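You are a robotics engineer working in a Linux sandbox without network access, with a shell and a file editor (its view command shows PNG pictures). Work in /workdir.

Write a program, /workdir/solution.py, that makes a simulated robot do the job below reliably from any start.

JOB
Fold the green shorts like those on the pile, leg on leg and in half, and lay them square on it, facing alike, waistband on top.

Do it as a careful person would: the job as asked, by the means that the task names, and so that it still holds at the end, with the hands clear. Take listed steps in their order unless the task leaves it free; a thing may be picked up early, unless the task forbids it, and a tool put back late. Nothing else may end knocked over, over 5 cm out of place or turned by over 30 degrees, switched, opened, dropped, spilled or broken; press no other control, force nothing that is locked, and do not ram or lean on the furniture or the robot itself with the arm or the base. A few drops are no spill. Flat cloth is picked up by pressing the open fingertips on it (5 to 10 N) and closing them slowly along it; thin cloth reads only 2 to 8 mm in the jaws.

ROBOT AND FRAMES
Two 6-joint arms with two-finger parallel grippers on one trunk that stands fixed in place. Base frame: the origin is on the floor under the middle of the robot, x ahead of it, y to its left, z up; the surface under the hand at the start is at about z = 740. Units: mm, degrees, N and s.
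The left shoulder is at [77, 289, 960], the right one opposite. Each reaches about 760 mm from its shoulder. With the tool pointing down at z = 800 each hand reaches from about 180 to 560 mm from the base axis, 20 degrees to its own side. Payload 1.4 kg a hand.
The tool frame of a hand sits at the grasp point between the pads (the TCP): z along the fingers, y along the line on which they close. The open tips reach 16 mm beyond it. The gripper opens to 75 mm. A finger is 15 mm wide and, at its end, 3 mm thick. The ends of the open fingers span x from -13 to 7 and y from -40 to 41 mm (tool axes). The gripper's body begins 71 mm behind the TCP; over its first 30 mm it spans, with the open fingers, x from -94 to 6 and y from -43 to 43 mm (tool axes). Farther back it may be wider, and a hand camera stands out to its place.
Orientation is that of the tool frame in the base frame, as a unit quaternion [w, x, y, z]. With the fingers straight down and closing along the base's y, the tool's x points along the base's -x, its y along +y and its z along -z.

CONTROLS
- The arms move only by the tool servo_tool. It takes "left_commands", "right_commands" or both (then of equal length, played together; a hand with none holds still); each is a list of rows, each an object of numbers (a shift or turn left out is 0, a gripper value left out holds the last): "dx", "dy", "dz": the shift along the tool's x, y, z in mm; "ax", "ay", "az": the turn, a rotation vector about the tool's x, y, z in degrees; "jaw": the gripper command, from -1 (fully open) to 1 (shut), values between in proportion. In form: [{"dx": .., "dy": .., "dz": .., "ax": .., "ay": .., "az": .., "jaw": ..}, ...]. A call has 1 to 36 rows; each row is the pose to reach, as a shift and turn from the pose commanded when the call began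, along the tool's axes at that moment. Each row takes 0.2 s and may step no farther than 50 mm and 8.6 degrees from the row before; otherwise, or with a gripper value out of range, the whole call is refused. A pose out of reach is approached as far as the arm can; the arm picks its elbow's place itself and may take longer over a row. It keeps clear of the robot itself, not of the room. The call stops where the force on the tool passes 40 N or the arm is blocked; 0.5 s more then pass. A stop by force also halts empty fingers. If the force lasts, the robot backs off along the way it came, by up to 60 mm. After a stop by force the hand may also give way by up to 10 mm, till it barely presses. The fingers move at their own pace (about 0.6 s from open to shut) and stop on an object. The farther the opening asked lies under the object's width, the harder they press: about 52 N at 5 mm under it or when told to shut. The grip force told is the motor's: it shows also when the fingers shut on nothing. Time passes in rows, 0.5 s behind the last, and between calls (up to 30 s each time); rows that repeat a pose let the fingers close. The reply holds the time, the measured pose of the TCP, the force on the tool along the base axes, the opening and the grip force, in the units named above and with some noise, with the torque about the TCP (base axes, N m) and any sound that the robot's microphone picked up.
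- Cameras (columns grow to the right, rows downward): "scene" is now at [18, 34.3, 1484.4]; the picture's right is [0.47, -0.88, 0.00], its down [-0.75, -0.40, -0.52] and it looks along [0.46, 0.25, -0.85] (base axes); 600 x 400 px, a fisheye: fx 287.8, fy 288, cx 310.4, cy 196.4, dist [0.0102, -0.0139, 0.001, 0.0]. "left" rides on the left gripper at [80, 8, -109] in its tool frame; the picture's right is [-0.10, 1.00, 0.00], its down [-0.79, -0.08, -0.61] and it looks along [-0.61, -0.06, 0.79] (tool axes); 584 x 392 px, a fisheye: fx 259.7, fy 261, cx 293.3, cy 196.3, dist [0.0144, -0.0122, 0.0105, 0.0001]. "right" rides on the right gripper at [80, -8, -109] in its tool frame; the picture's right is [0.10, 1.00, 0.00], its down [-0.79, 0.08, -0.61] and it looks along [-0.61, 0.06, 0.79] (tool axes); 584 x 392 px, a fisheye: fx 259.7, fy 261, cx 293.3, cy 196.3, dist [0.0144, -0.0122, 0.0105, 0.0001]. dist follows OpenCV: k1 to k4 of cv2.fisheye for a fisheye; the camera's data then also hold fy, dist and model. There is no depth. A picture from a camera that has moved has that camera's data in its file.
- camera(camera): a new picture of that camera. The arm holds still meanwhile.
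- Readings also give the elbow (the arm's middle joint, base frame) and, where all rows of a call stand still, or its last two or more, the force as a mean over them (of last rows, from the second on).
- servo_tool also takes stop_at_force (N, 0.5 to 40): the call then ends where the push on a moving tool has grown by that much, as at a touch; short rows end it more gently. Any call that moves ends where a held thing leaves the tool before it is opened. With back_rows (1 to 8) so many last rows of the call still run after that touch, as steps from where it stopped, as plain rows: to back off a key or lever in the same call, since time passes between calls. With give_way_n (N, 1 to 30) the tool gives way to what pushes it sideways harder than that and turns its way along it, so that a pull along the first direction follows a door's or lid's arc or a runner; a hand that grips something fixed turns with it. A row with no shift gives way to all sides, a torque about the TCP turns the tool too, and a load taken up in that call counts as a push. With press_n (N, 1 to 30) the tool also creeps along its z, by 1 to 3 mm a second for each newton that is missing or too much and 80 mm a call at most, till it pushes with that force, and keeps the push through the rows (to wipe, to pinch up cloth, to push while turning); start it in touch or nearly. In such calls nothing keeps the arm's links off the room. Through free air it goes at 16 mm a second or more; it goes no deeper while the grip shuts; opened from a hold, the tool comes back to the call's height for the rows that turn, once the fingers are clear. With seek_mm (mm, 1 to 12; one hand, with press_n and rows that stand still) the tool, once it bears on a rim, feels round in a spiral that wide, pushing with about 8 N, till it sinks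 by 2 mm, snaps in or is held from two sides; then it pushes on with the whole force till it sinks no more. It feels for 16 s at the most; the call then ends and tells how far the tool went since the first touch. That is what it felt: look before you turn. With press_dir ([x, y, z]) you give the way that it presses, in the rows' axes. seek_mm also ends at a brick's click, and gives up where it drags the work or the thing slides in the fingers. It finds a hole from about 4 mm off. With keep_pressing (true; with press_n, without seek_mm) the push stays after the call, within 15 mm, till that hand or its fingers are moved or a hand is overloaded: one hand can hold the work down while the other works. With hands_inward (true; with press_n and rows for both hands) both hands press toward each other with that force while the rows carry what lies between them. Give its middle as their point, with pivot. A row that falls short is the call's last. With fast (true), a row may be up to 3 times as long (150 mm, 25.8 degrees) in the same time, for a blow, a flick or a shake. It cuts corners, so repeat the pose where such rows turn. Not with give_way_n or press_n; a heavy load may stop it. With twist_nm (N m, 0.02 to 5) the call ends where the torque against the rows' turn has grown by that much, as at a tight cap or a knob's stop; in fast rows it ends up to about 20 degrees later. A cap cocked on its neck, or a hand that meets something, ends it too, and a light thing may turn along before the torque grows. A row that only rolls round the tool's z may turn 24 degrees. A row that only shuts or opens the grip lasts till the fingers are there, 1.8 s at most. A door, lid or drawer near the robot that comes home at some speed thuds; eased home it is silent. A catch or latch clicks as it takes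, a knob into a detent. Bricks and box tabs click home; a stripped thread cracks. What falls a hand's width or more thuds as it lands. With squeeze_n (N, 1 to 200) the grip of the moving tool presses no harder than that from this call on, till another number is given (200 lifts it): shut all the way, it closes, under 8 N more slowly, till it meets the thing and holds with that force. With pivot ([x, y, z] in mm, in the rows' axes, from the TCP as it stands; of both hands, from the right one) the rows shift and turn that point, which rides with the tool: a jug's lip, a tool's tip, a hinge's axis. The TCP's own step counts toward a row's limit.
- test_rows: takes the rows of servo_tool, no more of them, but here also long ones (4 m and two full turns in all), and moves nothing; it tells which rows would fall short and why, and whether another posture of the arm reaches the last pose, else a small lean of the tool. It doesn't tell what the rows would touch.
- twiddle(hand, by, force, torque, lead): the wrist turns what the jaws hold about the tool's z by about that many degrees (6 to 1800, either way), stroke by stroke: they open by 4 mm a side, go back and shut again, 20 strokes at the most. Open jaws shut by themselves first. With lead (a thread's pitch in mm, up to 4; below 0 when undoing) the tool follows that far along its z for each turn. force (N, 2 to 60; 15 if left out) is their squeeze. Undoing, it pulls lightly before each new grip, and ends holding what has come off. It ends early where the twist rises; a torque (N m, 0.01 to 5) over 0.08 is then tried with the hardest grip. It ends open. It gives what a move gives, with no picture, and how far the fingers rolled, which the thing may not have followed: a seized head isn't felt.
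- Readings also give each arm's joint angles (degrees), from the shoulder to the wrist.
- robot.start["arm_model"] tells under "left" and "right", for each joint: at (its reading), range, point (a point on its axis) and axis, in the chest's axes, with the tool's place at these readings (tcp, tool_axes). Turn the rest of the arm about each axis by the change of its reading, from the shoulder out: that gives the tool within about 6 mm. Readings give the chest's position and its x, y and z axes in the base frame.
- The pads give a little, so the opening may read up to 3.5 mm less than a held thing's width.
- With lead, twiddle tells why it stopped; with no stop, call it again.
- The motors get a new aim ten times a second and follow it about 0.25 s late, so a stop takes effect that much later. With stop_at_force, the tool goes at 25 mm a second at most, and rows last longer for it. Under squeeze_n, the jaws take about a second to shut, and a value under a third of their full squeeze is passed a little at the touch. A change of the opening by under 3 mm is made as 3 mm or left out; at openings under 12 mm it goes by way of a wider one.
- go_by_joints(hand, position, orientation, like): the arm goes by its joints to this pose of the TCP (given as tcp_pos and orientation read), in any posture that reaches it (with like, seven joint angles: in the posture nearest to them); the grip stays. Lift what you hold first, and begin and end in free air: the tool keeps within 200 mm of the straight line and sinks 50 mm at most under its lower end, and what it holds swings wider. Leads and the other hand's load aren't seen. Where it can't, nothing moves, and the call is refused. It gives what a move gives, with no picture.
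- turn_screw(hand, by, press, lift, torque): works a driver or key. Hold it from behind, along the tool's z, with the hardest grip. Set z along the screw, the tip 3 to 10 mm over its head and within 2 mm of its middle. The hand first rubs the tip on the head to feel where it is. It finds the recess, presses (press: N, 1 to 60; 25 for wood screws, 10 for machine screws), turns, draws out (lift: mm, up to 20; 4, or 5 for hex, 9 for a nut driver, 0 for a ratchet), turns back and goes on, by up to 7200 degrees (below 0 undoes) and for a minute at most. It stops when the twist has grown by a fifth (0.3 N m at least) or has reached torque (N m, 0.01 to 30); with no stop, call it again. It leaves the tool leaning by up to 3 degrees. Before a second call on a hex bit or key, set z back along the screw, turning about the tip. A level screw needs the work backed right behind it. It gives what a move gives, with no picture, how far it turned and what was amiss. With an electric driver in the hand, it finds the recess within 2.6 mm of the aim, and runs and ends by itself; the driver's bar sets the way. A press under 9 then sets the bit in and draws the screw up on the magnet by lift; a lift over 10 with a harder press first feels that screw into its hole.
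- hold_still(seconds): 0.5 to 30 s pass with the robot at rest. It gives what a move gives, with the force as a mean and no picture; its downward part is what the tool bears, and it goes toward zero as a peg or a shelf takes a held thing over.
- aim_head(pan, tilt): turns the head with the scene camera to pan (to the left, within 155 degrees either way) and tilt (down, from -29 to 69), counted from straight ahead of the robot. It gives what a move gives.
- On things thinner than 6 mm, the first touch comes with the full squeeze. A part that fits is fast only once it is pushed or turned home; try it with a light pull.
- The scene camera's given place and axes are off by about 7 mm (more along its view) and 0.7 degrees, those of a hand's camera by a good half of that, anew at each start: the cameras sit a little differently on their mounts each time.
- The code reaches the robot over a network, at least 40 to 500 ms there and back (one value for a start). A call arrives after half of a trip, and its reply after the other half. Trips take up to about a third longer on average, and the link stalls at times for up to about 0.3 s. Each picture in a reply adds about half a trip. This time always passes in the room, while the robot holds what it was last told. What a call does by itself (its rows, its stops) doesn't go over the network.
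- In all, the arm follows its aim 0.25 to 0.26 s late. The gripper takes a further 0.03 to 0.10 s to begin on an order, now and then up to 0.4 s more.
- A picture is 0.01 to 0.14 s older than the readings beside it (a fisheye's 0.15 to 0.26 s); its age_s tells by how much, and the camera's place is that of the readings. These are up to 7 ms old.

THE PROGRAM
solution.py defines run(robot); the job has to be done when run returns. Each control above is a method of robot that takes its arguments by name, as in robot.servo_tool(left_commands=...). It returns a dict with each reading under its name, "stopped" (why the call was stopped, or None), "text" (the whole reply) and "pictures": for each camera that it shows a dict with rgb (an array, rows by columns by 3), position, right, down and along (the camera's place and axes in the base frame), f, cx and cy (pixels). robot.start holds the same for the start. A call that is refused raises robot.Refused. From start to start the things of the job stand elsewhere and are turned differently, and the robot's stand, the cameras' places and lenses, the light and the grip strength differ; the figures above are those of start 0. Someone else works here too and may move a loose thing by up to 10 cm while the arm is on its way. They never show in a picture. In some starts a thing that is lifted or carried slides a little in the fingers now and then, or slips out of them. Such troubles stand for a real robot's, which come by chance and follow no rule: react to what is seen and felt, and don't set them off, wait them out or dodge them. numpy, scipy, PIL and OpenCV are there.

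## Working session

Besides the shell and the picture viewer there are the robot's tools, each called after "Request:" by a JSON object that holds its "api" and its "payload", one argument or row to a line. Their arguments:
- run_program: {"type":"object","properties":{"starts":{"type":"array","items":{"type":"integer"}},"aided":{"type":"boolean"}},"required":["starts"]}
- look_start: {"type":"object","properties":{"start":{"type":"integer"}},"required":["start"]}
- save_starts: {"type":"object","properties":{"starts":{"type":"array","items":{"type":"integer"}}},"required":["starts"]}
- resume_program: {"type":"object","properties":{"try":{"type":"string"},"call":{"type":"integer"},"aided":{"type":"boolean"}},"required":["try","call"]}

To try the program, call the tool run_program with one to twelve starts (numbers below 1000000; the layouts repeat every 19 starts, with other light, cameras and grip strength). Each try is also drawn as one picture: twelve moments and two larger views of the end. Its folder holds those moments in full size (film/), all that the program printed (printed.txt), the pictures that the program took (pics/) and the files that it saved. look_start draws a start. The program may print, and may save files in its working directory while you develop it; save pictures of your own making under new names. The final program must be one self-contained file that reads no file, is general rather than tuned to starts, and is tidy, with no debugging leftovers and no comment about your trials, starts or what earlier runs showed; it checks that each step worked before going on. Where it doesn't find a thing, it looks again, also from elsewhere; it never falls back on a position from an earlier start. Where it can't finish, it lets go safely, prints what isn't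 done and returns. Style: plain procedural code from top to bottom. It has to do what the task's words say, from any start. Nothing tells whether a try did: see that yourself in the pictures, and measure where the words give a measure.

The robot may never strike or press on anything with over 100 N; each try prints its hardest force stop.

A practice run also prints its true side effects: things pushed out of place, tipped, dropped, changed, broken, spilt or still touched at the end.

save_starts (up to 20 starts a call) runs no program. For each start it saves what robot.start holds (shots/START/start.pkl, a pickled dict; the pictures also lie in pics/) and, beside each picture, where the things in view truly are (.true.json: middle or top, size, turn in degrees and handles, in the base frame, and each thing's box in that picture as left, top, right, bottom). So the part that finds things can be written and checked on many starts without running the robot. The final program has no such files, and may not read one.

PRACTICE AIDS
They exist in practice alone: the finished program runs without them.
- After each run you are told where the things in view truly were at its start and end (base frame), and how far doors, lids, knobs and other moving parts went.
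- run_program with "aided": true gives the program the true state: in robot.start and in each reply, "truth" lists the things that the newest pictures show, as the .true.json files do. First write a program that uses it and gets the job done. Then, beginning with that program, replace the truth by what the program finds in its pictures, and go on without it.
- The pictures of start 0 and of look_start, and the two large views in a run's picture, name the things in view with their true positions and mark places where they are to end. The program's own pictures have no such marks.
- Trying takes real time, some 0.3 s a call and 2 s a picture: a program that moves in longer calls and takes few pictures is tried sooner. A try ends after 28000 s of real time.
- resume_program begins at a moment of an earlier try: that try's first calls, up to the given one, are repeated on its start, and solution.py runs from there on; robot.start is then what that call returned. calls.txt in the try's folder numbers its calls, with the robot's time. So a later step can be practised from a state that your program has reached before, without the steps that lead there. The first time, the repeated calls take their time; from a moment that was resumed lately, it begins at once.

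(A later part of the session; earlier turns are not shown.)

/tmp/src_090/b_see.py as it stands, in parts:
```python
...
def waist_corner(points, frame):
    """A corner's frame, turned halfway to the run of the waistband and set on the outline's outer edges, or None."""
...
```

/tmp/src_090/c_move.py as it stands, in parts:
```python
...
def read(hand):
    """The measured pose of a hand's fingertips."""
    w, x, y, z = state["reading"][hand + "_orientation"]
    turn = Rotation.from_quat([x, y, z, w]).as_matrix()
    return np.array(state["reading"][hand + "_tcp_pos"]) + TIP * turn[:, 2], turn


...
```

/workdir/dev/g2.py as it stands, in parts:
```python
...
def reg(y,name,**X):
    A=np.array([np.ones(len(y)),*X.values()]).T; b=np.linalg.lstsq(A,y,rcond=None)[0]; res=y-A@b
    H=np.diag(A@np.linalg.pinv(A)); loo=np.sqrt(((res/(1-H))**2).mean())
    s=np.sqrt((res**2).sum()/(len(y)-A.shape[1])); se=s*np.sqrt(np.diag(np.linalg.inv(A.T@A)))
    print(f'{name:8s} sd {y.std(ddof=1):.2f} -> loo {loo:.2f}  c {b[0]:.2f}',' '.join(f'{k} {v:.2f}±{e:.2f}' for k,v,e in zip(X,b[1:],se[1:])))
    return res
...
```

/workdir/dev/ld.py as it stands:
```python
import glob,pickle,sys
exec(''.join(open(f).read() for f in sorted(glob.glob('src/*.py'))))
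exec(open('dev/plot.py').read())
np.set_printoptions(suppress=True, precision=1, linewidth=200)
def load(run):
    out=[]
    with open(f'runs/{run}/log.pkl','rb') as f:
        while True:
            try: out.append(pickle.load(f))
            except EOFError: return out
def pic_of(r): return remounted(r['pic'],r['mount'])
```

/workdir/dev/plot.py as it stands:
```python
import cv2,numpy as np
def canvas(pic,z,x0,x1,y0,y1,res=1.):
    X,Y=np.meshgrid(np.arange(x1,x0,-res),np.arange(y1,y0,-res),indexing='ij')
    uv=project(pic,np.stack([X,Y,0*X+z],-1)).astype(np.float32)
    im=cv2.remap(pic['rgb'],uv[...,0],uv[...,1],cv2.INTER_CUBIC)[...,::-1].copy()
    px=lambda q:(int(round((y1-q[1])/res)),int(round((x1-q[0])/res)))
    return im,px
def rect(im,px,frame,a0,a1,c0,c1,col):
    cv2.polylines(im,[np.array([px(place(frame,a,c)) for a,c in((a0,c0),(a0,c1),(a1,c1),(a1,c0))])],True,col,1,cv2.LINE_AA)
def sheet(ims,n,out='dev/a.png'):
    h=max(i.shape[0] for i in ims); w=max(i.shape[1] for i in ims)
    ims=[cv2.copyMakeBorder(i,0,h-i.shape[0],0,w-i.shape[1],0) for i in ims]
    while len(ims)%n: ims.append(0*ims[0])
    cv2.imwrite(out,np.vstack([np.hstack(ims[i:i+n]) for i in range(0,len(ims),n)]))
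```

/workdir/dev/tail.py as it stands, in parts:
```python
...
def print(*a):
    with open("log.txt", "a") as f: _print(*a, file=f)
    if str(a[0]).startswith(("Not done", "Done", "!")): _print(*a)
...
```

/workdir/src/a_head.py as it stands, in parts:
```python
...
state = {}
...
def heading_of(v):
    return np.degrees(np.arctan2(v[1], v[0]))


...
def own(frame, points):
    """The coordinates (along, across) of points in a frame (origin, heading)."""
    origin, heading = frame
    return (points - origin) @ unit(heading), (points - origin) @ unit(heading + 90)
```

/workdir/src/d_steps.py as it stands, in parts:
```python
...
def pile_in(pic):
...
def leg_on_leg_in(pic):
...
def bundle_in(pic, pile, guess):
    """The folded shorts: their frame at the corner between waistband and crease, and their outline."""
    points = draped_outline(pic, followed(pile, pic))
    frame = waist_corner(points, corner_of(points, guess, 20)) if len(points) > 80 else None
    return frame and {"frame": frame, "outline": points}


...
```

```bash
cd /workdir; for r in 093_start168 093_start164; do sed -n '/===== fold_in_half/,/===== check_result/p' runs/$r/log.txt | cut -c1-230 | grep -v "TRUTH folded\|TRUTH radio" | sed "s/{'frame': \[\[[-0-9., ]*\], [-0-9.]*\], 'length': [0-9.]*, 'width': [0-9.]*}/PILE/"; echo; done; grep pile_in runs/093_start16[48]/log.txt
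```

```text
===== fold_in_half after call 76
  77 look#17 scene
      leg_on_leg_in PILE
      fold_line [[418.4, 205.8, 740.0], -8.4]
  78 servo t=171.1 [5s] L [431 319 856] [-97  18  -1] F=[-3  0  0] M=0.01 w=75.0 g=0  
  79 servo t=172.6 [1s] L [436 319 830] [-98  18   0] F=[0 0 0] M=0.04 w=70.0 g=0  
  80 servo t=178.7 [6s] R [406  98 856] [-77 -35  -4] F=[-3 -2 -1] M=-0.00 w=74.6 g=0  
  81 servo t=179.8 [2s] R [410 101 832] [-76 -35  -4] F=[0 0 0] M=0.05 w=69.6 g=0  
  82 servo t=181.3 [1s] L [437 320 778] [-99  18   1] F=[2 0 0] M=0.08 w=70.0 g=0 | R [404 102 770] [-76 -35  -5] F=[1 2 0] M=0.04 w=69.6 g=0  
  83 servo t=183.4 [17s] L [429 318 744] [-98  18  -1] F=[ 0  0 10] M=-0.22 w=69.8 g=0 | R [399  94 747] [-76 -32  -4] F=[ 1 -2 13] M=0.29 w=69.5 g=0  
  84 servo t=184.6 [12s] L [429 317 744] [-98  18   0] F=[ 0  1 10] M=-0.25 w=69.8 g=0 | R [402  98 747] [-77 -32  -6] F=[-4 -3 12] M=-0.27 w=69.4 g=0  
  85 servo t=185.7 [11s] L [429 319 743] [-98  17   2] F=[ 1 -1 11] M=0.28 w=69.8 g=0 | R [401  98 748] [-77 -31  -8] F=[-4 -4 12] M=-0.34 w=69.3 g=0  
  86 servo t=186.7 [10s] L [429 319 743] [-98  18   2] F=[-3  0 10] M=0.09 w=70.0 g=0 | R [402  99 748] [-75 -33  -3] F=[ 3  0 13] M=0.43 w=69.4 g=0  
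  87 servo t=187.8 [17s] L [429 319 743] [-98  18   2] F=[-1  0 10] M=0.13 w=70.0 g=0 | R [402  99 747] [-76 -33  -3] F=[ 0 -3 12] M=0.32 w=69.4 g=0  
  88 servo t=189.3 [19s] L [429 317 770] [-98  18   2] F=[ 0  0 -1] M=0.01 w=70.0 g=0 | R [396  96 762] [-78 -32  -8] F=[-1 -1 -2] M=0.01 w=69.6 g=0  
  89 servo t=190.7 [4s] L [441 318 775] [-99  17   3] F=[-1  1  1] M=0.06 w=70.0 g=0 | R [404 104 771] [-76 -33  -5] F=[-1 -1  0] M=0.00 w=69.6 g=0  
  90 servo t=192.7 [15s] L [431 316 744] [-98  18   1] F=[0 1 9] M=0.15 w=70.0 g=0 | R [398  94 747] [-76 -31  -5] F=[ 0 -3 12] M=0.18 w=69.5 g=0  
  91 servo t=194.2 [22s] L [435 317 769] [-98  18   1] F=[-2 -1  0] M=-0.01 w=70.0 g=0 | R [396  96 765] [-77 -32  -8] F=[ 2  3 -1] M=0.00 w=69.6 g=0  
  92 servo t=195.6 [4s] L [442 317 771] [-98  17   3] F=[-1 -1  0] M=0.01 w=70.0 g=0 | R [410 107 778] [-78 -31 -10] F=[-4 -2  0] M=-0.02 w=69.6 g=0  
  93 servo t=197.7 [33s] L [434 317 744] [-98  18   1] F=[-2  0 11] M=0.23 w=70.1 g=0 | R [407 100 750] [-78 -27 -11] F=[-4 -4 14] M=-0.45 w=69.2 g=0  
  94 servo t=198.7 [20s] L [434 317 744] [-97  18  -1] F=[-4  0 11] M=-0.14 w=69.8 g=0 | R [408 102 747] [-76 -28  -6] F=[ 1 -2 14] M=-0.31 w=69.3 g=0  
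  95 servo t=199.8 [16s] L [434 317 744] [-97  18  -1] F=[-3  0 11] M=-0.21 w=69.8 g=0 | R [407 101 746] [-75 -28  -6] F=[-3 -6 12] M=-0.31 w=69.3 g=0  
  96 servo t=200.9 [41s] L [434 317 744] [-97  18  -1] F=[-3  0 11] M=-0.19 w=69.8 g=0 | R [407 101 748] [-73 -30   0] F=[ 3 -1 14] M=0.47 w=69.5 g=0  
  97 servo t=202.2 [32s] L [434 317 744] [-97  18   0] F=[-1  1 13] M=-0.04 w=69.8 g=0 | R [407 101 746] [-76 -29  -6] F=[-4 -4 14] M=-0.15 w=69.5 g=0  
  98 servo t=205.2 [79s] L [437 316 744] [-97  18   0] F=[ 1  0 12] M=0.00 w=20.1 g=5 | R [410 105 746] [-75 -30  -4] F=[ 2  0 13] M=-0.04 w=19.2 g=4  
  99 servo t=206.4 [37s] L [440 315 744] [-98  18   1] F=[ 0  1 12] M=-0.03 w=8.4 g=40 | R [410 107 748] [-75 -30  -5] F=[ 0  0 12] M=-0.02 w=8.2 g=36  
 100 servo t=207.9 [41s] L [441 315 746] [-98  18   1] F=[-1  0  4] M=-0.00 w=8.0 g=38 | R [412 115 757] [-75 -38  -4] F=[1 0 3] M=0.01 w=7.4 g=36  
 101 servo t=212.6 [128s] L [ 569  141 1041] [-74  14  34] F=[ 1  0 -1] M=0.10 w=6.4 g=29 | R [ 628  -51 1038] [-70   4  42] F=[-5  0 -3] M=0.07 w=6.9 g=34  
 102 servo t=218.3 [100s] L [274  45 780] [-73  21  12] F=[ 3 -2  1] M=-0.06 w=6.2 g=28 | R [ 330 -146  775] [-71  -5  11] F=[-1  0  1] M=-0.08 w=6.8 g=34  
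 103 servo t=219.5 [17s] L [268  53 775] [-73  20  11] F=[ 0 -1  0] M=-0.03 w=36.2 g=0  
 104 servo t=221.1 [32s] L [236  63 852] [-72  18   9] F=[ 0  0 -2] M=0.05 w=36.2 g=0  
 105 servo t=226.8 [80s] L [  90  590 1000] [74  0  1] F=[-1 -2 -1] M=-0.05 w=75.0 g=0  
===== lay_on_pile after call 105
 106 look#18 scene
        TRUTH green shorts {'centre': [385, -39, 754], 'top_z': 817, 'own_corners': [[486, -190, 759], [476, -203, 741], [544, -42, 771], [538, -46, 743]], 'neck': [491, 133, 744]}
      bundle_in {'frame': [[483.3, 136.2, 0.0], 18.0]}
      plan from [18.0, [-115.1, -78.9], PILE, 0.0] dist 695 end [[352.5, -742.8, 0.0], 24.7]
 107 servo t=230.4 [42s] R [ 468 -283  824] [-36  -1  24] F=[-3  2 -1] M=-0.01 w=6.8 g=34  
 108 look#19 scene
        TRUTH green shorts {'centre': [455, -186, 764], 'top_z': 862, 'own_corners': [[623, -260, 756], [617, -280, 742], [589, -103, 770], [586, -110, 744]], 'neck': [445, 10, 744]}
      bundle_in {'frame': [[436.3, 12.9, 0.0], 52.7]}
      plan from [52.7, [-97.6, -61.3], PILE, 0.0] dist 482 end [[361.3, -719.9, 0.0], 25.0]
 109 servo t=233.8 [36s] R [ 504 -409  834] [-40  -1  24] F=[ 4 -1 -1] M=0.00 w=6.8 g=33  
 110 look#20 scene
        TRUTH green shorts {'centre': [503, -313, 766], 'top_z': 870, 'own_corners': [[656, -412, 755], [647, -431, 742], [647, -249, 770], [643, -256, 744]], 'neck': [520, -118, 744]}
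      bundle_in {'frame': [[510.3, -113.0, 0.0], 44.7]}
      plan from [44.7, [-94.4, -62.5], PILE, 0.0] dist 347 end [[364.1, -718.8, 0.0], 24.3]
 111 servo t=236.8 [29s] R [ 442 -474  827] [-59  -1  24] F=[ 2 -1 -2] M=0.00 w=6.7 g=33  
 112 look#21 scene
        TRUTH green shorts {'centre': [479, -378, 766], 'top_z': 862, 'own_corners': [[598, -513, 754], [582, -528, 742], [635, -365, 771], [629, -371, 744]], 'neck': [560, -199, 744]}
      bundle_in {'frame': [[551.3, -192.6, 0.0], 25.1]}
      plan from [25.1, [-99.4, -65.3], PILE, 0.0] dist 269 end [[360.0, -722.7, 0.0], 23.4]
 113 servo t=239.2 [23s] R [ 400 -522  832] [-71  -1  25] F=[-1  3 -1] M=-0.00 w=6.7 g=33  
 114 look#22 scene
        TRUTH green shorts {'centre': [450, -430, 774], 'top_z': 867, 'own_corners': [[559, -567, 787], [549, -576, 771], [605, -444, 769], [595, -448, 743]], 'neck': [555, -267, 745]}
      bundle_in {'frame': [[542.8, -259.5, 0.0], 17.9]}
      plan from [17.9, [-97.9, -62.6], PILE, 0.0] dist 202 end [[360.4, -719.6, 0.0], 23.4]
 115 servo t=241.5 [27s] R [ 381 -585  836] [-70  -1  25] F=[-1  4 -2] M=0.03 w=6.7 g=33  
 116 look#23 scene
        TRUTH green shorts {'centre': [428, -488, 781], 'top_z': 869, 'own_corners': [[540, -624, 793], [530, -629, 773], [582, -501, 767], [565, -502, 743]], 'neck': [527, -325, 744]}
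      bundle_in {'frame': [[516.3, -321.9, 0.0], 17.6]}
      plan from [17.6, [-89.9, -66.3], PILE, -2.7] dist 137 end [[369.3, -719.4, 0.0], 24.9]
 117 servo t=243.5 [22s] R [ 373 -614  825] [-71  -2  23] F=[-1  5 -1] M=-0.09 w=6.7 g=33  
      plan from [18.3, [-89.9, -66.3], PILE, -2.7] dist 106 end [[369.6, -719.5, 0.0], 25.0]
 118 servo t=244.8 [20s] R [ 367 -647  816] [-70  -2  21] F=[-2  6 -2] M=-0.13 w=6.7 g=33  
      plan from [19.6, [-89.9, -66.3], PILE, -2.7] dist 73 end [[370.0, -719.7, 0.0], 25.2]
 119 servo t=246.0 [20s] R [ 367 -680  806] [-67   2  18] F=[0 3 0] M=-0.11 w=6.8 g=34  
      plan from [22.0, [-89.9, -66.3], PILE, -2.7] dist 40 end [[370.8, -719.8, 0.0], 25.4]
 120 servo t=247.3 [16s] R [ 370 -706  799] [-64   7  17] F=[-3  6  2] M=-0.16 w=6.9 g=34  
 121 look#24 scene
        TRUTH green shorts {'centre': [402, -588, 786], 'top_z': 837, 'own_corners': [[537, -703, 793], [530, -705, 773], [560, -574, 796], [554, -568, 773]], 'neck': [470, -408, 770]}
      bundle_in {'frame': [[472.7, -409.9, 0.0], 27.9]}
      plan from [27.9, [-99.3, -68.6], PILE] dist 23 end [[360.3, -727.6, 0.0], 26.5]
 122 servo t=249.0 [19s] R [ 365 -720  799] [-65   8  17] F=[1 2 3] M=-0.13 w=6.9 g=34  
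 123 look#25 scene
        TRUTH green shorts {'centre': [400, -603, 786], 'top_z': 837, 'own_corners': [[532, -721, 793], [525, -723, 773], [557, -591, 796], [552, -586, 774]], 'neck': [470, -423, 776]}
      bundle_in {'frame': [[472.3, -420.9, 0.0], 26.1]}
      plan from [26.1, [-98.0, -76.3], PILE] dist 13 end [[364.0, -733.6, 0.0], 26.6]
 124 servo t=250.7 [17s] R [ 364 -725  796] [-64  10  18] F=[2 1 4] M=-0.15 w=7.2 g=36  
 125 servo t=252.0 [16s] R [ 359 -745  791] [-64  14  15] F=[1 0 1] M=-0.06 w=36.2 g=0  
 126 servo t=253.6 [17s] R [ 338 -761  864] [-64  19  14] F=[-1  4 -2] M=-0.01 w=36.1 g=0  
 127 servo t=256.3 [3s] R [  93 -596  996] [-75   0   1] F=[ 1 -2  2] M=-0.00 w=75.0 g=0  
===== flatten_bundle after call 127
 128 look#26 scene
        TRUTH green shorts {'centre': [399, -606, 784], 'top_z': 817, 'own_corners': [[533, -722, 794], [526, -724, 773], [556, -594, 799], [552, -587, 775]], 'neck': [469, -425, 776]}
      bundle_in {'frame': [[471.0, -423.6, 0.0], 26.6]}
 129 servo t=261.3 [5s] R [ 452 -449  853] [26  0  0] F=[ 1 -1  0] M=-0.06 w=15.9 g=0  
 130 servo t=269.4 [72s] R [ 314 -520  780] [26  0  0] F=[0 0 2] M=0.08 w=16.1 g=0  
 131 servo t=272.4 [33s] R [ 264 -543  815] [27  0  1] F=[ 1 -2  0] M=0.04 w=15.9 g=0  
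 132 servo t=275.6 [7s] R [ 283 -596  849] [-63   0   0] F=[-2  2 -1] M=-0.05 w=15.9 g=0  
 133 servo t=283.8 [88s] R [ 347 -749  782] [-64  12   0] F=[-2  2 15] M=-0.16 w=15.9 g=0  
 134 servo t=285.4 [19s] R [ 346 -748  812] [-64  14   0] F=[ 2 -2 -1] M=-0.02 w=15.9 g=0  
 135 servo t=288.0 [3s] R [  92 -596  998] [-75   0   0] F=[ 1 -3  1] M=0.01 w=75.0 g=0  
===== check_result after call 135

===== fold_in_half after call 71
  72 look#16 scene
      leg_on_leg_in PILE
      fold_line [[419.8, 217.5, 740.0], -7.2]
  73 servo t=156.3 [7s] L [431 324 855] [-96  18   0] F=[-2  0  0] M=-0.00 w=75.0 g=0  
  74 servo t=157.4 [1s] L [437 325 831] [-97  17   1] F=[0 0 1] M=0.05 w=69.9 g=0  
  75 servo t=163.6 [6s] R [407 103 859] [-77 -35  -7] F=[-2 -2  0] M=-0.02 w=74.6 g=0  
  76 servo t=164.6 [2s] R [410 105 835] [-77 -35  -7] F=[0 0 0] M=-0.01 w=69.5 g=0  
  77 servo t=166.0 [2s] L [436 326 777] [-97  17   1] F=[-1  1  1] M=0.02 w=69.9 g=0 | R [406 107 775] [-77 -36  -7] F=[0 0 0] M=0.05 w=69.5 g=0  
  78 servo t=168.1 [17s] L [427 325 745] [-97  18  -1] F=[-4  2 11] M=-0.25 w=69.9 g=0 | R [403 100 747] [-76 -30  -8] F=[-5 -4 12] M=-0.32 w=69.4 g=0  
  79 servo t=169.1 [10s] L [428 325 744] [-97  17   0] F=[ 0  1 12] M=-0.18 w=69.9 g=0 | R [403 100 747] [-76 -30  -8] F=[-2 -2 12] M=-0.37 w=69.4 g=0  
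  80 servo t=170.2 [22s] L [428 325 744] [-97  17   0] F=[ 0  2 12] M=-0.24 w=69.9 g=0 | R [404 101 744] [-74 -31  -4] F=[ 1 -2 12] M=-0.00 w=69.5 g=0  
  81 servo t=171.1 [13s] L [428 325 744] [-97  17   2] F=[ 1  2 12] M=0.30 w=69.9 g=0 | R [403 101 744] [-74 -31  -4] F=[ 0 -1 12] M=-0.05 w=69.5 g=0  
  82 servo t=172.1 [8s] L [427 325 744] [-97  17   1] F=[ 0  0 10] M=0.27 w=69.9 g=0 | R [403 101 744] [-74 -31  -4] F=[ 2 -3 12] M=-0.02 w=69.5 g=0  
  83 servo t=173.7 [14s] L [426 324 771] [-96  18   0] F=[0 0 0] M=-0.05 w=69.9 g=0 | R [398 100 766] [-76 -28  -7] F=[ 0 -2  0] M=0.03 w=69.5 g=0  
  84 servo t=174.9 [6s] L [437 323 774] [-97  17   2] F=[-1  1  0] M=0.06 w=69.9 g=0 | R [408 110 776] [-75 -29  -4] F=[-2 -1  0] M=-0.01 w=69.5 g=0  
  85 servo t=177.1 [35s] L [431 322 744] [-97  18   0] F=[-1  0  8] M=0.12 w=69.9 g=0 | R [403 102 744] [-74 -28  -4] F=[ 0 -3 12] M=-0.14 w=69.5 g=0  
  86 servo t=180.3 [97s] L [434 322 745] [-97  18   0] F=[-1  0 11] M=0.01 w=18.4 g=5 | R [405 106 745] [-74 -30  -3] F=[ 0  0 10] M=0.05 w=18.9 g=5  
  87 servo t=182.4 [47s] L [436 321 745] [-97  18   1] F=[-2  0 11] M=-0.00 w=5.8 g=45 | R [407 107 745] [-73 -30  -2] F=[-3 -1 11] M=0.00 w=8.3 g=42  
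  88 servo t=183.8 [36s] L [437 321 746] [-97  18   1] F=[0 0 4] M=0.03 w=5.8 g=45 | R [411 113 759] [-74 -30  -4] F=[-3 -2  1] M=-0.04 w=7.3 g=36  
  89 servo t=188.6 [91s] L [ 566  140 1040] [-74  13  34] F=[-4  2 -4] M=0.08 w=5.6 g=45 | R [ 629  -59 1035] [-70   4  42] F=[3 3 0] M=0.11 w=7.0 g=34  
  90 servo t=194.3 [144s] L [274  42 779] [-73  22  12] F=[ 1 -2  2] M=-0.09 w=5.6 g=45 | R [ 335 -150  775] [-71  -5  12] F=[ 0 -1  2] M=-0.04 w=7.0 g=34  
  91 servo t=195.4 [19s] L [267  51 775] [-73  20  11] F=[0 0 1] M=-0.01 w=35.5 g=0  
  92 servo t=197.0 [17s] L [235  63 853] [-72  17   9] F=[ 0 -1 -1] M=-0.03 w=35.5 g=0  
  93 servo t=202.5 [94s] L [  90  590 1000] [74  1  1] F=[0 1 0] M=0.02 w=74.6 g=0  
===== lay_on_pile after call 93
  94 look#17 scene
        TRUTH green shorts {'centre': [390, -36, 753], 'top_z': 810, 'own_corners': [[492, -199, 752], [466, -214, 742], [547, -24, 772], [541, -32, 745]], 'neck': [486, 145, 744]}
      bundle_in {'frame': [[478.2, 149.4, 0.0], 21.3]}
      plan from [21.3, [-126.0, -78.3], PILE, 0.0] dist 779 end [[393.2, -608.9, 0.0], 11.8]
  95 servo t=206.0 [51s] R [ 524 -249  828] [-22  -1  24] F=[-5  1 -1] M=-0.02 w=6.8 g=33  
  96 look#18 scene
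        TRUTH green shorts {'centre': [477, -151, 763], 'top_z': 861, 'own_corners': [[667, -186, 753], [658, -222, 745], [570, -25, 769], [570, -37, 745]], 'neck': [399, 34, 744]}
      bundle_in {'frame': [[390.9, 34.9, 0.0], 71.8]}
      plan from [71.8, [-111.0, -64.2], PILE, 0.0] dist 581 end [[405.8, -596.2, 0.0], 13.6]
  97 servo t=209.3 [45s] R [ 627 -277  827] [-8 21 25] F=[-6  1 -1] M=0.04 w=6.8 g=33  
  98 look#19 scene
        TRUTH green shorts {'centre': [562, -188, 763], 'top_z': 870, 'own_corners': [[755, -178, 752], [756, -215, 749], [625, -44, 770], [628, -55, 745]], 'neck': [445, -24, 744]}
      bundle_in {'frame': [[435.3, -25.3, 0.0], 85.2]}
      plan from [85.2, [-117.4, -60.5], PILE, 0.0] dist 427 end [[398.8, -595.8, 0.0], 14.1]
  99 servo t=212.0 [25s] R [ 625 -376  826] [-21  21  25] F=[-4  2  0] M=-0.04 w=6.8 g=33  
 100 look#20 scene
        TRUTH green shorts {'centre': [594, -265, 764], 'top_z': 869, 'own_corners': [[779, -323, 752], [768, -357, 748], [705, -152, 770], [703, -162, 745]], 'neck': [543, -69, 744]}
      bundle_in {'frame': [[533.8, -67.0, 0.0], 64.2]}
      plan from [64.2, [-120.7, -65.8], PILE, 0.0] dist 331 end [[396.5, -595.2, 0.0], 12.0]
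 101 servo t=214.9 [35s] R [ 583 -461  836] [-43  10  25] F=[ 3 -2  0] M=-0.01 w=6.6 g=32  
 102 look#21 scene
        TRUTH green shorts {'centre': [601, -343, 772], 'top_z': 873, 'own_corners': [[733, -477, 752], [708, -501, 742], [748, -288, 769], [742, -296, 745]], 'neck': [634, -144, 745]}
      bundle_in {'frame': [[625.1, -140.6, 0.0], 40.4]}
      plan from [40.4, [-122.8, -65.5], PILE, 0.0] dist 237 end [[393.7, -588.2, 0.0], 8.0]
 103 servo t=217.2 [34s] R [ 522 -489  827] [-62  -1  25] F=[ 4 -1 -1] M=0.02 w=6.6 g=33  
 104 look#22 scene
        TRUTH green shorts {'centre': [578, -377, 776], 'top_z': 858, 'own_corners': [[672, -537, 751], [649, -548, 753], [734, -366, 768], [724, -369, 744]], 'neck': [664, -195, 745]}
      bundle_in {'frame': [[654.2, -190.4, 0.0], 24.3]}
      plan from [24.3, [-125.9, -66.7], PILE, 3.2] dist 169 end [[390.4, -590.4, 0.0], 6.0]
 105 servo t=219.4 [32s] R [ 463 -518  826] [-76  -2  22] F=[ 4 -2 -1] M=-0.04 w=6.6 g=32  
      plan from [12.9, [-125.9, -66.7], PILE, 3.2] dist 103 end [[390.0, -589.5, 0.0], 5.8]
 106 servo t=220.6 [22s] R [ 443 -544  821] [-79  -1  20] F=[2 0 0] M=-0.07 w=6.6 g=32  
      plan from [11.2, [-125.9, -66.7], PILE, 3.2] dist 70 end [[390.0, -589.3, 0.0], 5.5]
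 107 servo t=221.8 [23s] R [ 419 -565  808] [-81   0  18] F=[1 0 1] M=-0.06 w=6.6 g=32  
      plan from [8.6, [-125.9, -66.7], PILE, 3.2] dist 38 end [[389.8, -588.9, 0.0], 5.4]
 108 servo t=223.0 [20s] R [ 392 -586  799] [-84  -1  17] F=[1 2 2] M=-0.10 w=6.6 g=32  
 109 look#23 scene
        TRUTH green shorts {'centre': [481, -487, 784], 'top_z': 831, 'own_corners': [[544, -667, 784], [519, -672, 771], [635, -518, 801], [633, -514, 776]], 'neck': [614, -331, 780]}
      bundle_in {'frame': [[606.8, -324.9, 0.0], 8.5]}
      plan from [8.5, [-122.2, -73.4], PILE] dist 8 end [[392.0, -594.8, 0.0], 9.6]
 110 servo t=224.8 [22s] R [ 391 -589  796] [-80  -2  17] F=[0 4 2] M=-0.17 w=6.8 g=33  
 111 look#24 scene
        TRUTH green shorts {'centre': [480, -488, 783], 'top_z': 827, 'own_corners': [[545, -667, 784], [519, -672, 770], [635, -518, 801], [633, -514, 776]], 'neck': [612, -331, 780]}
      bundle_in {'frame': [[605.2, -324.0, 0.0], 9.1]}
      plan from [9.1, [-124.3, -74.5], PILE] dist 7 end [[390.0, -596.2, 0.0], 9.7]
 112 servo t=226.3 [16s] R [ 389 -596  797] [-80  -2  17] F=[0 5 1] M=-0.13 w=6.8 g=33  
 113 servo t=227.4 [14s] R [ 380 -605  793] [-80  -1  15] F=[-2  2  0] M=-0.02 w=35.7 g=0  
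 114 servo t=229.0 [15s] R [ 358 -610  867] [-80  -1  14] F=[-1  2 -1] M=0.00 w=35.7 g=0  
 115 servo t=231.3 [3s] R [  94 -594  998] [-75   1   1] F=[ 0 -2  0] M=-0.03 w=74.6 g=0  
===== flatten_bundle after call 115
 116 look#25 scene
        TRUTH green shorts {'centre': [475, -493, 782], 'top_z': 814, 'own_corners': [[544, -672, 783], [518, -676, 767], [631, -521, 802], [629, -518, 777]], 'neck': [606, -335, 779]}
      bundle_in {'frame': [[598.5, -326.2, 0.0], 9.8]}
 117 servo t=235.8 [5s] R [ 575 -352  853] [ 9 15  0] F=[ 3 -1  0] M=0.03 w=16.2 g=0  
 118 servo t=243.9 [66s] R [ 427 -371  776] [10  1  0] F=[ 0  1 11] M=0.07 w=16.3 g=1  
 119 servo t=247.2 [32s] R [ 369 -380  815] [10 -1  0] F=[ 1  0 -1] M=-0.02 w=16.2 g=0  
 120 servo t=250.3 [4s] R [ 374 -435  843] [-79   0   0] F=[ 2 -1 -1] M=0.01 w=16.2 g=0  
 121 servo t=258.4 [81s] R [ 375 -604  779] [-80   0   0] F=[1 2 5] M=-0.08 w=16.3 g=0  
 122 servo t=259.5 [21s] R [ 370 -598  808] [-80  -1  -1] F=[-1  0 -1] M=-0.03 w=16.2 g=0  
 123 servo t=261.9 [5s] R [  90 -591  992] [-75  -1   0] F=[ 1  2 -2] M=0.04 w=75.0 g=0  
===== check_result after call 123

runs/093_start164/log.txt:      pile_in {'frame': [[504.8, -504.4, 0.0], 6.0], 'length': 271.6, 'width': 302.6}
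runs/093_start168/log.txt:      pile_in {'frame': [[424.4, -623.0, 0.0], 22.0], 'length': 272.2, 'width': 300.1}
```

```bash
cd /workdir; cat > dev/g8.py <<'E'
exec(open('dev/ld.py').read())
E=[]
for d in sorted(sum([glob.glob(f'runs/{p}*') for p in sys.argv[1].split(',')],[])):
    A=load(d[5:]); M=pickle.load(open(d+'/marks.pkl','rb'))
    pile=pile_in(pic_of([r for r in A if r['cam']=='scene' and r['stage']=='flatten_crease'][-1]))
    T={t['name']:t for q in A for t in q['truth'] or []}
    b=max([t for k,t in T.items() if k.startswith('folded')],key=lambda t:t['centre'][2]); fr=(np.array(b['centre'],float)*[1,1,0],b['yaw']+90)
    out=[]
    for r in [r for r in A if r['cam']=='scene' and r['stage']=='lay_on_pile'][-3:]:
        state['reading']=r['reading']; aim=pickle.loads(M[r['n']][1])[1]['aim']['right'][0]
        out.append(str((aim-read('right')[0]).round()))
    e=[*own(fr,pile['frame'][0]),pile['frame'][1]-fr[1],pile['length'],pile['width'],np.hypot(*fr[0][:2])]; E.append(e)
    print(f'{d[5:]:13s}','lag',' '.join(out),'pile seen-true',np.round(e,1))
print(np.mean(E,0),np.std(E,0))
E
python3 dev/g8.py 089,090,093; python3 dev/g3.py | head -30
```

```text
089_start126  lag [-3. -9.  6.] [ -8. -13.  -9.] [-12. -12. -11.] pile seen-true [  3.    4.9   0.  270.3 301.  713.5]
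089_start128  lag [-1. -6.  6.] [ -7. -11.  -3.] [-10.  -7.  -4.] pile seen-true [  1.9   6.    0.  270.3 299.6 687.3]
089_start129  lag [-0. -7. -0.] [ -8. -22.  -7.] [-10. -19.  -9.] pile seen-true [  1.5   3.2   0.  272.  301.3 727.4]
089_start130  lag [-1. -9.  1.] [-11. -24.  -9.] [-15. -30. -11.] pile seen-true [  1.3   2.9   0.  272.  300.6 758.3]
089_start131  lag [-2. -7. -3.] [ -6.  -9. -14.] [ -8. -11. -14.] pile seen-true [  1.9   4.9   0.5 269.8 300.9 654.1]
089_start132  lag [  3.  -2. -12.] [  3. -12. -16.] [  1. -10. -16.] pile seen-true [  1.7   4.3   0.  272.3 300.6 641.6]
090_start133  lag [  5.  -5. -21.] [ -1.  -8. -32.] [ -0. -12. -32.] pile seen-true [  1.8   3.7   0.  271.5 300.2 709.8]
090_start134  lag [-3. -8.  5.] [-13. -19.  -8.] [-14. -20. -10.] pile seen-true [  2.1   4.3   0.5 271.6 301.5 729. ]
090_start135  lag [  3.  -5. -19.] [ -7. -10. -30.] [ -8. -21. -25.] pile seen-true [  3.3   4.4   0.  270.9 301.5 770.3]
090_start136  lag [ 0. -5. -2.] [ -9. -18.  -5.] [-12. -22.  -3.] pile seen-true [  1.9   6.1   0.5 271.1 297.4 742.3]
090_start137  lag [  3.  -4. -10.] [ -4.  -8. -24.] [ -4.  -7. -24.] pile seen-true [  2.7   3.6   0.5 270.9 301.5 642.8]
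090_start139  lag [ -3.  -5. -13.] [ -7.  -7. -25.] [ -7.  -7. -26.] pile seen-true [  1.5   4.6   0.  270.2 300.6 706.7]
090_start141  lag [ 3. -5. -6.] [ -5. -14. -27.] [ -6. -10. -27.] pile seen-true [  2.2   6.1   0.5 270.7 299.3 694. ]
090_start142  lag [ -0. -14.  -1.] [-21. -18. -20.] [-29. -18. -31.] pile seen-true [  2.2   3.6   0.5 273.6 300.5 833.1]
090_start143  lag [-1. -7. -0.] [ -8. -22.  -8.] [-13. -23. -10.] pile seen-true [  2.    2.6   0.5 273.9 300.7 792. ]
090_start147  lag [ 3. -6. -8.] [ -0.  -8. -23.] [ -0.  -8. -23.] pile seen-true [  3.8   2.1   0.  272.8 301.9 687.3]
090_start149  lag [  4.  -7. -10.] [  2.  -6. -19.] [  1. -15. -30.] pile seen-true [  1.5   4.4   0.5 272.3 299.3 758.3]
090_start150  lag [ 1. -5. -8.] [ -2.  -5. -19.] [ -3.  -6. -19.] pile seen-true [  4.4   3.8   1.  271.4 301.9 653.4]
093_start157  lag [ -1.  -4. -14.] [ -7.  -3. -27.] [ -7.  -2. -27.] pile seen-true [  2.4   5.9   0.  269.8 299.7 689.4]
093_start159  lag [ 3. -6. -3.] [ -5. -13. -17.] [ -5. -11. -17.] pile seen-true [  1.    5.7   0.  271.3 300.7 663.8]
093_start161  lag [ -1. -14.   4.] [-19. -22. -24.] [-28. -19. -33.] pile seen-true [  1.7   4.1   1.  274.3 301.2 833.1]
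093_start162  lag [ -1. -10.   1.] [ -6. -25.  -4.] [-13. -23.  -5.] pile seen-true [  2.9   3.5   0.5 272.9 301.9 792. ]
093_start163  lag [  2.  -5. -20.] [ -6. -11. -30.] [ -8. -12. -31.] pile seen-true [  2.8   5.6   0.5 270.  301.3 770.2]
093_start164  lag [-0. -9. 10.] [-13.  -8. -11.] [-12. -14. -10.] pile seen-true [  4.1   3.2   0.  271.6 302.6 713.5]
093_start165  lag [ -2.  -5. -12.] [ -5.  -2. -19.] [ -5.  -3. -20.] pile seen-true [  2.7   3.6   0.  271.3 302.  611.2]
093_start166  lag [ 1. -7.  8.] [ -5. -12.  -4.] [ -6. -12.  -4.] pile seen-true [  0.9   5.7   0.5 270.1 301.1 687.3]
093_start167  lag [  5.  -4. -19.] [ -1. -13. -28.] [ -1. -17. -27.] pile seen-true [  2.    3.5   0.  272.6 301.5 727.4]
093_start168  lag [  1. -10.   2.] [ -4. -31.  -8.] [ -8. -27. -10.] pile seen-true [  1.3   4.9   0.  272.2 300.1 758.3]
093_start170  lag [-0. -8.  1.] [ -9. -19.  -8.] [-12. -16.  -9.] pile seen-true [  1.8   3.1   0.  272.2 302.8 641.6]
093_start180  lag [  8. -12.  -9.] [ -5. -14. -36.] [ -9. -13. -39.] pile seen-true [  0.6   4.7   0.5 272.3 299.3 833.1]
[  2.2   4.3   0.3 271.6 300.8 720.7] [ 0.9  1.1  0.3  1.2  1.1 59.5]
== perp -15.3 7.2
perp     sd 7.27 -> loo 6.20  c -2.92 ep 0.46±0.11
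perp     sd 7.27 -> loo 6.59  c -34.29 rad 0.04±0.01
perp     sd 7.27 -> loo 5.46  c -12.34 last 0.32±0.06 hlast -2.78±0.61
perp     sd 7.27 -> loo 5.66  c -19.45 rad 0.03±0.01 ep 0.39±0.10
perp     sd 7.27 -> loo 4.69  c -25.66 gp 0.45±0.10 rad 0.06±0.01 hlast -1.96±0.46
perp     sd 7.27 -> loo 4.88  c -37.70 rad 0.06±0.01 ep 0.39±0.08 hdev -1.72±0.43
== h 0.5 2.4
h        sd 2.40 -> loo 2.19  c 6.40 rad -0.01±0.00
h        sd 2.40 -> loo 2.23  c -0.75 last -0.06±0.02
h        sd 2.40 -> loo 2.10  c 11.30 pile 0.10±0.05 rad -0.02±0.01
h        sd 2.40 -> loo 2.11  c -3.11 last -0.08±0.02 tp -0.05±0.02
h        sd 2.40 -> loo 2.07  c 3.28 h0 -0.11±0.06 rad -0.01±0.00 ep -0.09±0.04
h        sd 2.40 -> loo 2.07  c -3.39 last -0.07±0.02 steer 0.07±0.03 ep -0.08±0.04
== diag -1.3 6.4
diag     sd 6.48 -> loo 5.51  c -24.67 gp -0.51±0.11
diag     sd 6.48 -> loo 5.86  c -18.16 rad 0.04±0.01
diag     sd 6.48 -> loo 4.66  c -38.07 gp -0.48±0.09 rad 0.03±0.01
diag     sd 6.48 -> loo 4.74  c -79.03 gp -0.51±0.10 gd 0.16±0.04
diag     sd 6.48 -> loo 4.35  c -70.79 gp -0.49±0.09 gd 0.11±0.04 rad 0.02±0.01
diag     sd 6.48 -> loo 4.37  c -78.41 gp -0.55±0.09 gd 0.21±0.04 dist -0.12±0.04
== mperp -3.8 6.1
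mperp    sd 6.17 -> loo 4.31  c -4.39 cp 0.19±0.03
mperp    sd 6.17 -> loo 5.94  c -5.81 hlast -1.40±0.54
mperp    sd 6.17 -> loo 3.42  c -5.41 h0 0.68±0.14 cp 0.32±0.03
mperp    sd 6.17 -> loo 3.63  c -0.28 cp 0.20±0.02 tp 0.11±0.03
mperp    sd 6.17 -> loo 2.58  c -12.91 gp -0.72±0.07 steer 1.08±0.08 tp 0.74±0.05
mperp    sd 6.17 -> loo 2.71  c -12.57 h0 3.92±0.59 steer 1.02±0.18 cp 0.69±0.07
== tperp -19.1 9.8
tperp    sd 9.88 -> loo 8.07  c -0.97 ep 0.68±0.14
```

```bash
cd /workdir; cat > dev/g9.py <<'E'
exec(open('dev/ld.py').read())
R=[]
for d in sorted(sum([glob.glob(f'runs/{p}*') for p in sys.argv[1].split(',')],[])):
    A=load(d[5:]); txt=open(d+'/log.txt').read()
    pile=pile_in(pic_of([r for r in A if r['cam']=='scene' and r['stage']=='flatten_crease'][-1]))
    T={t['name']:t for q in A for t in q['truth'] or []}
    b=max([t for k,t in T.items() if k.startswith('folded')],key=lambda t:t['centre'][2]); fr=(np.array(b['centre'],float)*[1,1,0],b['yaw']+90)
    r=[r for r in A if r['cam']=='scene' and r['stage']=='fold_in_half'][0]
    folded=leg_on_leg_in(pic_of(r)); frame=waist_corner(folded['outline'],folded['frame']); along,across=own(frame,folded['outline']); w=-np.percentile(across[along<-380],1)
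    t=[t for t in r['truth'] or [] if t['name']=='green shorts'][0]; Q0=np.array(own(frame,np.array([*t['own_corners'],t['neck']],float))).T
    slant=np.radians(frame[1]-float(re.search(r'fold_line \[\[.*\], (\S+)\]',txt)[1]))
    r1=[r for r in A if r['cam']=='scene' and r['stage']=='lay_on_pile'][0]; B=bundle_in(pic_of(r1),pile,18)
    w1=-np.percentile(own(B['frame'],B['outline'])[1],1)
    t=T['green shorts']; Q=np.array(own(fr,np.array([*t['own_corners'],t['neck'],*t['corners']],float))).T
    hw=heading_of([*(Q[4]-(Q[2]+Q[3])/2),0])-90
    gl=[float(x) for x in re.findall(r' w=(\S+)',txt[:txt.index('===== lay_on_pile')].split('\n')[-5])]
    R.append([w,slant,w1,np.ptp(Q[:,1]),Q[4,1]-Q[:2,1].min(),hw,Q0[0,1],Q0[1,1],Q0[4,1]])
    print(f'{d[5:]:13s} w {w:.0f} true hems {Q0[:2].round().tolist()} neck {Q0[4].round()} slant {slant:.3f} w1 {w1:.0f} W {np.ptp(Q[:,1]):.0f} hw {hw:.1f} grips {gl}')
R=np.array(R); pickle.dump(R,open('dev/g9.pkl','wb'))
def reg(y,name,**X):
    A=np.array([np.ones(len(y)),*X.values()]).T; b=np.linalg.lstsq(A,y,rcond=None)[0]; res=y-A@b
    H=np.diag(A@np.linalg.pinv(A)); loo=np.sqrt(((res/(1-H))**2).mean())
    s=np.sqrt((res**2).sum()/(len(y)-A.shape[1])); se=s*np.sqrt(np.diag(np.linalg.inv(A.T@A)))
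    print(f'{name:8s} mean {y.mean():.1f} sd {y.std(ddof=1):.2f} -> loo {loo:.2f}  c {b[0]:.2f}',' '.join(f'{k} {v:.2f}±{e:.2f}' for k,v,e in zip(X,b[1:],se[1:])))
reg(R[:,3],'W',w=R[:,0],slant=R[:,1]); reg(R[:,2],'w1',w=R[:,0],slant=R[:,1]); reg(R[:,3],'W',w1=R[:,2],hw=R[:,5]); reg(R[:,3],'W',w=R[:,0],slant=R[:,1],hw=R[:,5])
reg(R[:,3],'W',tw=R[:,8]-R[:,6:8].min(1),slant=R[:,1],hw=R[:,5])
E
python3 dev/g9.py 088,089,090,093
```

```text
088_start114  w 303 true hems [[-480.0, -289.0], [-461.0, -304.0]] neck [  1. -20.] slant 0.124 w1 313 W 309 hw 2.8 grips [5.8, 7.7]
088_start118  w 313 true hems [[-464.0, -283.0], [-463.0, -315.0]] neck [ 8. -5.] slant 0.095 w1 317 W 317 hw 3.0 grips [6.1, 6.8]
088_start119  w 301 true hems [[-469.0, -283.0], [-472.0, -300.0]] neck [  6. -19.] slant 0.124 w1 310 W 315 hw 5.9 grips [5.9, 5.7]
088_start121  w 312 true hems [[-464.0, -282.0], [-463.0, -313.0]] neck [ 7. -8.] slant 0.093 w1 322 W 329 hw 3.8 grips [6.0, 4.9]
088_start122  w 313 true hems [[-467.0, -304.0], [-462.0, -313.0]] neck [ 5. -7.] slant 0.089 w1 309 W 317 hw 7.4 grips [7.0, 5.0]
088_start125  w 296 true hems [[-478.0, -285.0], [-473.0, -296.0]] neck [ 4. -8.] slant 0.126 w1 322 W 320 hw 2.4 grips [6.0, 7.4]
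089_start126  w 305 true hems [[-477.0, -286.0], [-466.0, -306.0]] neck [ 4. -5.] slant 0.120 w1 320 W 316 hw 1.9 grips [5.8, 5.6]
089_start128  w 300 true hems [[-486.0, -289.0], [-463.0, -301.0]] neck [  4. -13.] slant 0.125 w1 331 W 341 hw 2.0 grips [6.2, 6.5]
089_start129  w 312 true hems [[-466.0, -305.0], [-472.0, -312.0]] neck [ -2. -10.] slant 0.103 w1 308 W 305 hw 2.9 grips [7.0, 6.8]
089_start130  w 306 true hems [[-478.0, -296.0], [-474.0, -306.0]] neck [-1. -5.] slant 0.118 w1 299 W 290 hw 2.4 grips [5.9, 6.7]
089_start131  w 292 true hems [[-480.0, -279.0], [-468.0, -289.0]] neck [  6. -22.] slant 0.124 w1 318 W 306 hw 0.2 grips [5.1, 6.6]
089_start132  w 290 true hems [[-491.0, -271.0], [-472.0, -287.0]] neck [  3. -18.] slant 0.125 w1 324 W 328 hw 1.7 grips [5.7, 7.4]
090_start133  w 303 true hems [[-487.0, -287.0], [-467.0, -303.0]] neck [  3. -12.] slant 0.116 w1 304 W 294 hw -1.1 grips [6.1, 5.0]
090_start134  w 307 true hems [[-467.0, -289.0], [-474.0, -307.0]] neck [  3. -15.] slant 0.108 w1 306 W 305 hw 5.2 grips [8.3, 3.6]
090_start135  w 308 true hems [[-476.0, -274.0], [-467.0, -308.0]] neck [ 3. -6.] slant 0.106 w1 318 W 315 hw 3.3 grips [5.8, 5.4]
090_start136  w 308 true hems [[-474.0, -293.0], [-471.0, -308.0]] neck [  2. -10.] slant 0.090 w1 319 W 306 hw 0.8 grips [6.0, 4.8]
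090_start137  w 292 true hems [[-474.0, -282.0], [-476.0, -290.0]] neck [  5. -11.] slant 0.154 w1 311 W 320 hw 5.3 grips [6.6, 6.6]
090_start139  w 305 true hems [[-480.0, -289.0], [-467.0, -306.0]] neck [ 3. -7.] slant 0.111 w1 321 W 315 hw 2.6 grips [5.5, 4.4]
090_start141  w 309 true hems [[-480.0, -294.0], [-463.0, -310.0]] neck [  1. -13.] slant 0.094 w1 322 W 324 hw 4.8 grips [6.5, 6.0]
090_start142  w 305 true hems [[-475.0, -288.0], [-471.0, -306.0]] neck [ 6. -7.] slant 0.111 w1 313 W 307 hw 5.2 grips [7.2, 6.8]
090_start143  w 307 true hems [[-479.0, -296.0], [-466.0, -308.0]] neck [  1. -11.] slant 0.105 w1 308 W 299 hw -0.3 grips [5.9, 6.2]
090_start147  w 301 true hems [[-485.0, -289.0], [-472.0, -301.0]] neck [-0. -6.] slant 0.127 w1 319 W 316 hw 0.1 grips [6.3, 6.3]
090_start149  w 305 true hems [[-471.0, -288.0], [-468.0, -305.0]] neck [ 4. -1.] slant 0.106 w1 320 W 307 hw -0.6 grips [5.8, 6.7]
090_start150  w 300 true hems [[-475.0, -280.0], [-471.0, -298.0]] neck [ 7. -8.] slant 0.132 w1 310 W 302 hw -0.6 grips [5.4, 7.0]
093_start157  w 296 true hems [[-467.0, -291.0], [-474.0, -293.0]] neck [  5. -10.] slant 0.143 w1 312 W 311 hw 2.3 grips [6.7, 6.7]
093_start159  w 308 true hems [[-463.0, -276.0], [-465.0, -310.0]] neck [ 10. -14.] slant 0.109 w1 314 W 310 hw 0.1 grips [5.3, 6.7]
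093_start161  w 304 true hems [[-477.0, -296.0], [-469.0, -304.0]] neck [ 4. -7.] slant 0.124 w1 313 W 308 hw 1.6 grips [5.8, 6.1]
093_start162  w 307 true hems [[-484.0, -290.0], [-465.0, -310.0]] neck [  1. -18.] slant 0.116 w1 312 W 312 hw 2.4 grips [6.1, 6.8]
093_start163  w 305 true hems [[-467.0, -292.0], [-468.0, -307.0]] neck [ 9. -9.] slant 0.124 w1 304 W 303 hw 0.1 grips [5.9, 7.0]
093_start164  w 316 true hems [[-469.0, -307.0], [-461.0, -317.0]] neck [ 4. -1.] slant 0.092 w1 324 W 330 hw 0.3 grips [5.6, 7.0]
093_start165  w 305 true hems [[-478.0, -286.0], [-467.0, -305.0]] neck [ 3. -6.] slant 0.124 w1 319 W 323 hw 3.1 grips [7.0, 5.9]
093_start166  w 305 true hems [[-478.0, -292.0], [-460.0, -304.0]] neck [ 5. -7.] slant 0.123 w1 310 W 301 hw -1.0 grips [6.5, 7.4]
093_start167  w 310 true hems [[-471.0, -304.0], [-468.0, -310.0]] neck [ 4. -7.] slant 0.107 w1 308 W 300 hw 0.2 grips [6.7, 6.3]
093_start168  w 294 true hems [[-473.0, -283.0], [-471.0, -295.0]] neck [ 5. -2.] slant 0.152 w1 308 W 298 hw 3.4 grips [6.2, 6.8]
093_start170  w 304 true hems [[-481.0, -294.0], [-472.0, -304.0]] neck [ 1. -5.] slant 0.128 w1 313 W 314 hw 4.8 grips [6.5, 7.1]
093_start180  w 312 true hems [[-476.0, -303.0], [-466.0, -313.0]] neck [ 2. -8.] slant 0.094 w1 306 W 303 hw 2.9 grips [5.2, 5.8]
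W        mean 311.5 sd 10.89 -> loo 11.65  c 496.95 w -0.52±0.55 slant -225.89±214.45
w1       mean 314.1 sd 6.95 -> loo 6.71  c 586.58 w -0.78±0.33 slant -312.83±127.47
W        mean 311.5 sd 10.89 -> loo 5.05  c -110.07 w1 1.33±0.12 hw 1.72±0.38
W        mean 311.5 sd 10.89 -> loo 11.23  c 518.43 w -0.60±0.53 slant -241.13±205.77 hw 1.65±0.84
W        mean 311.5 sd 10.89 -> loo 11.36  c 373.62 tw -0.18±0.23 slant -116.07±144.35 hw 1.57±0.84
```

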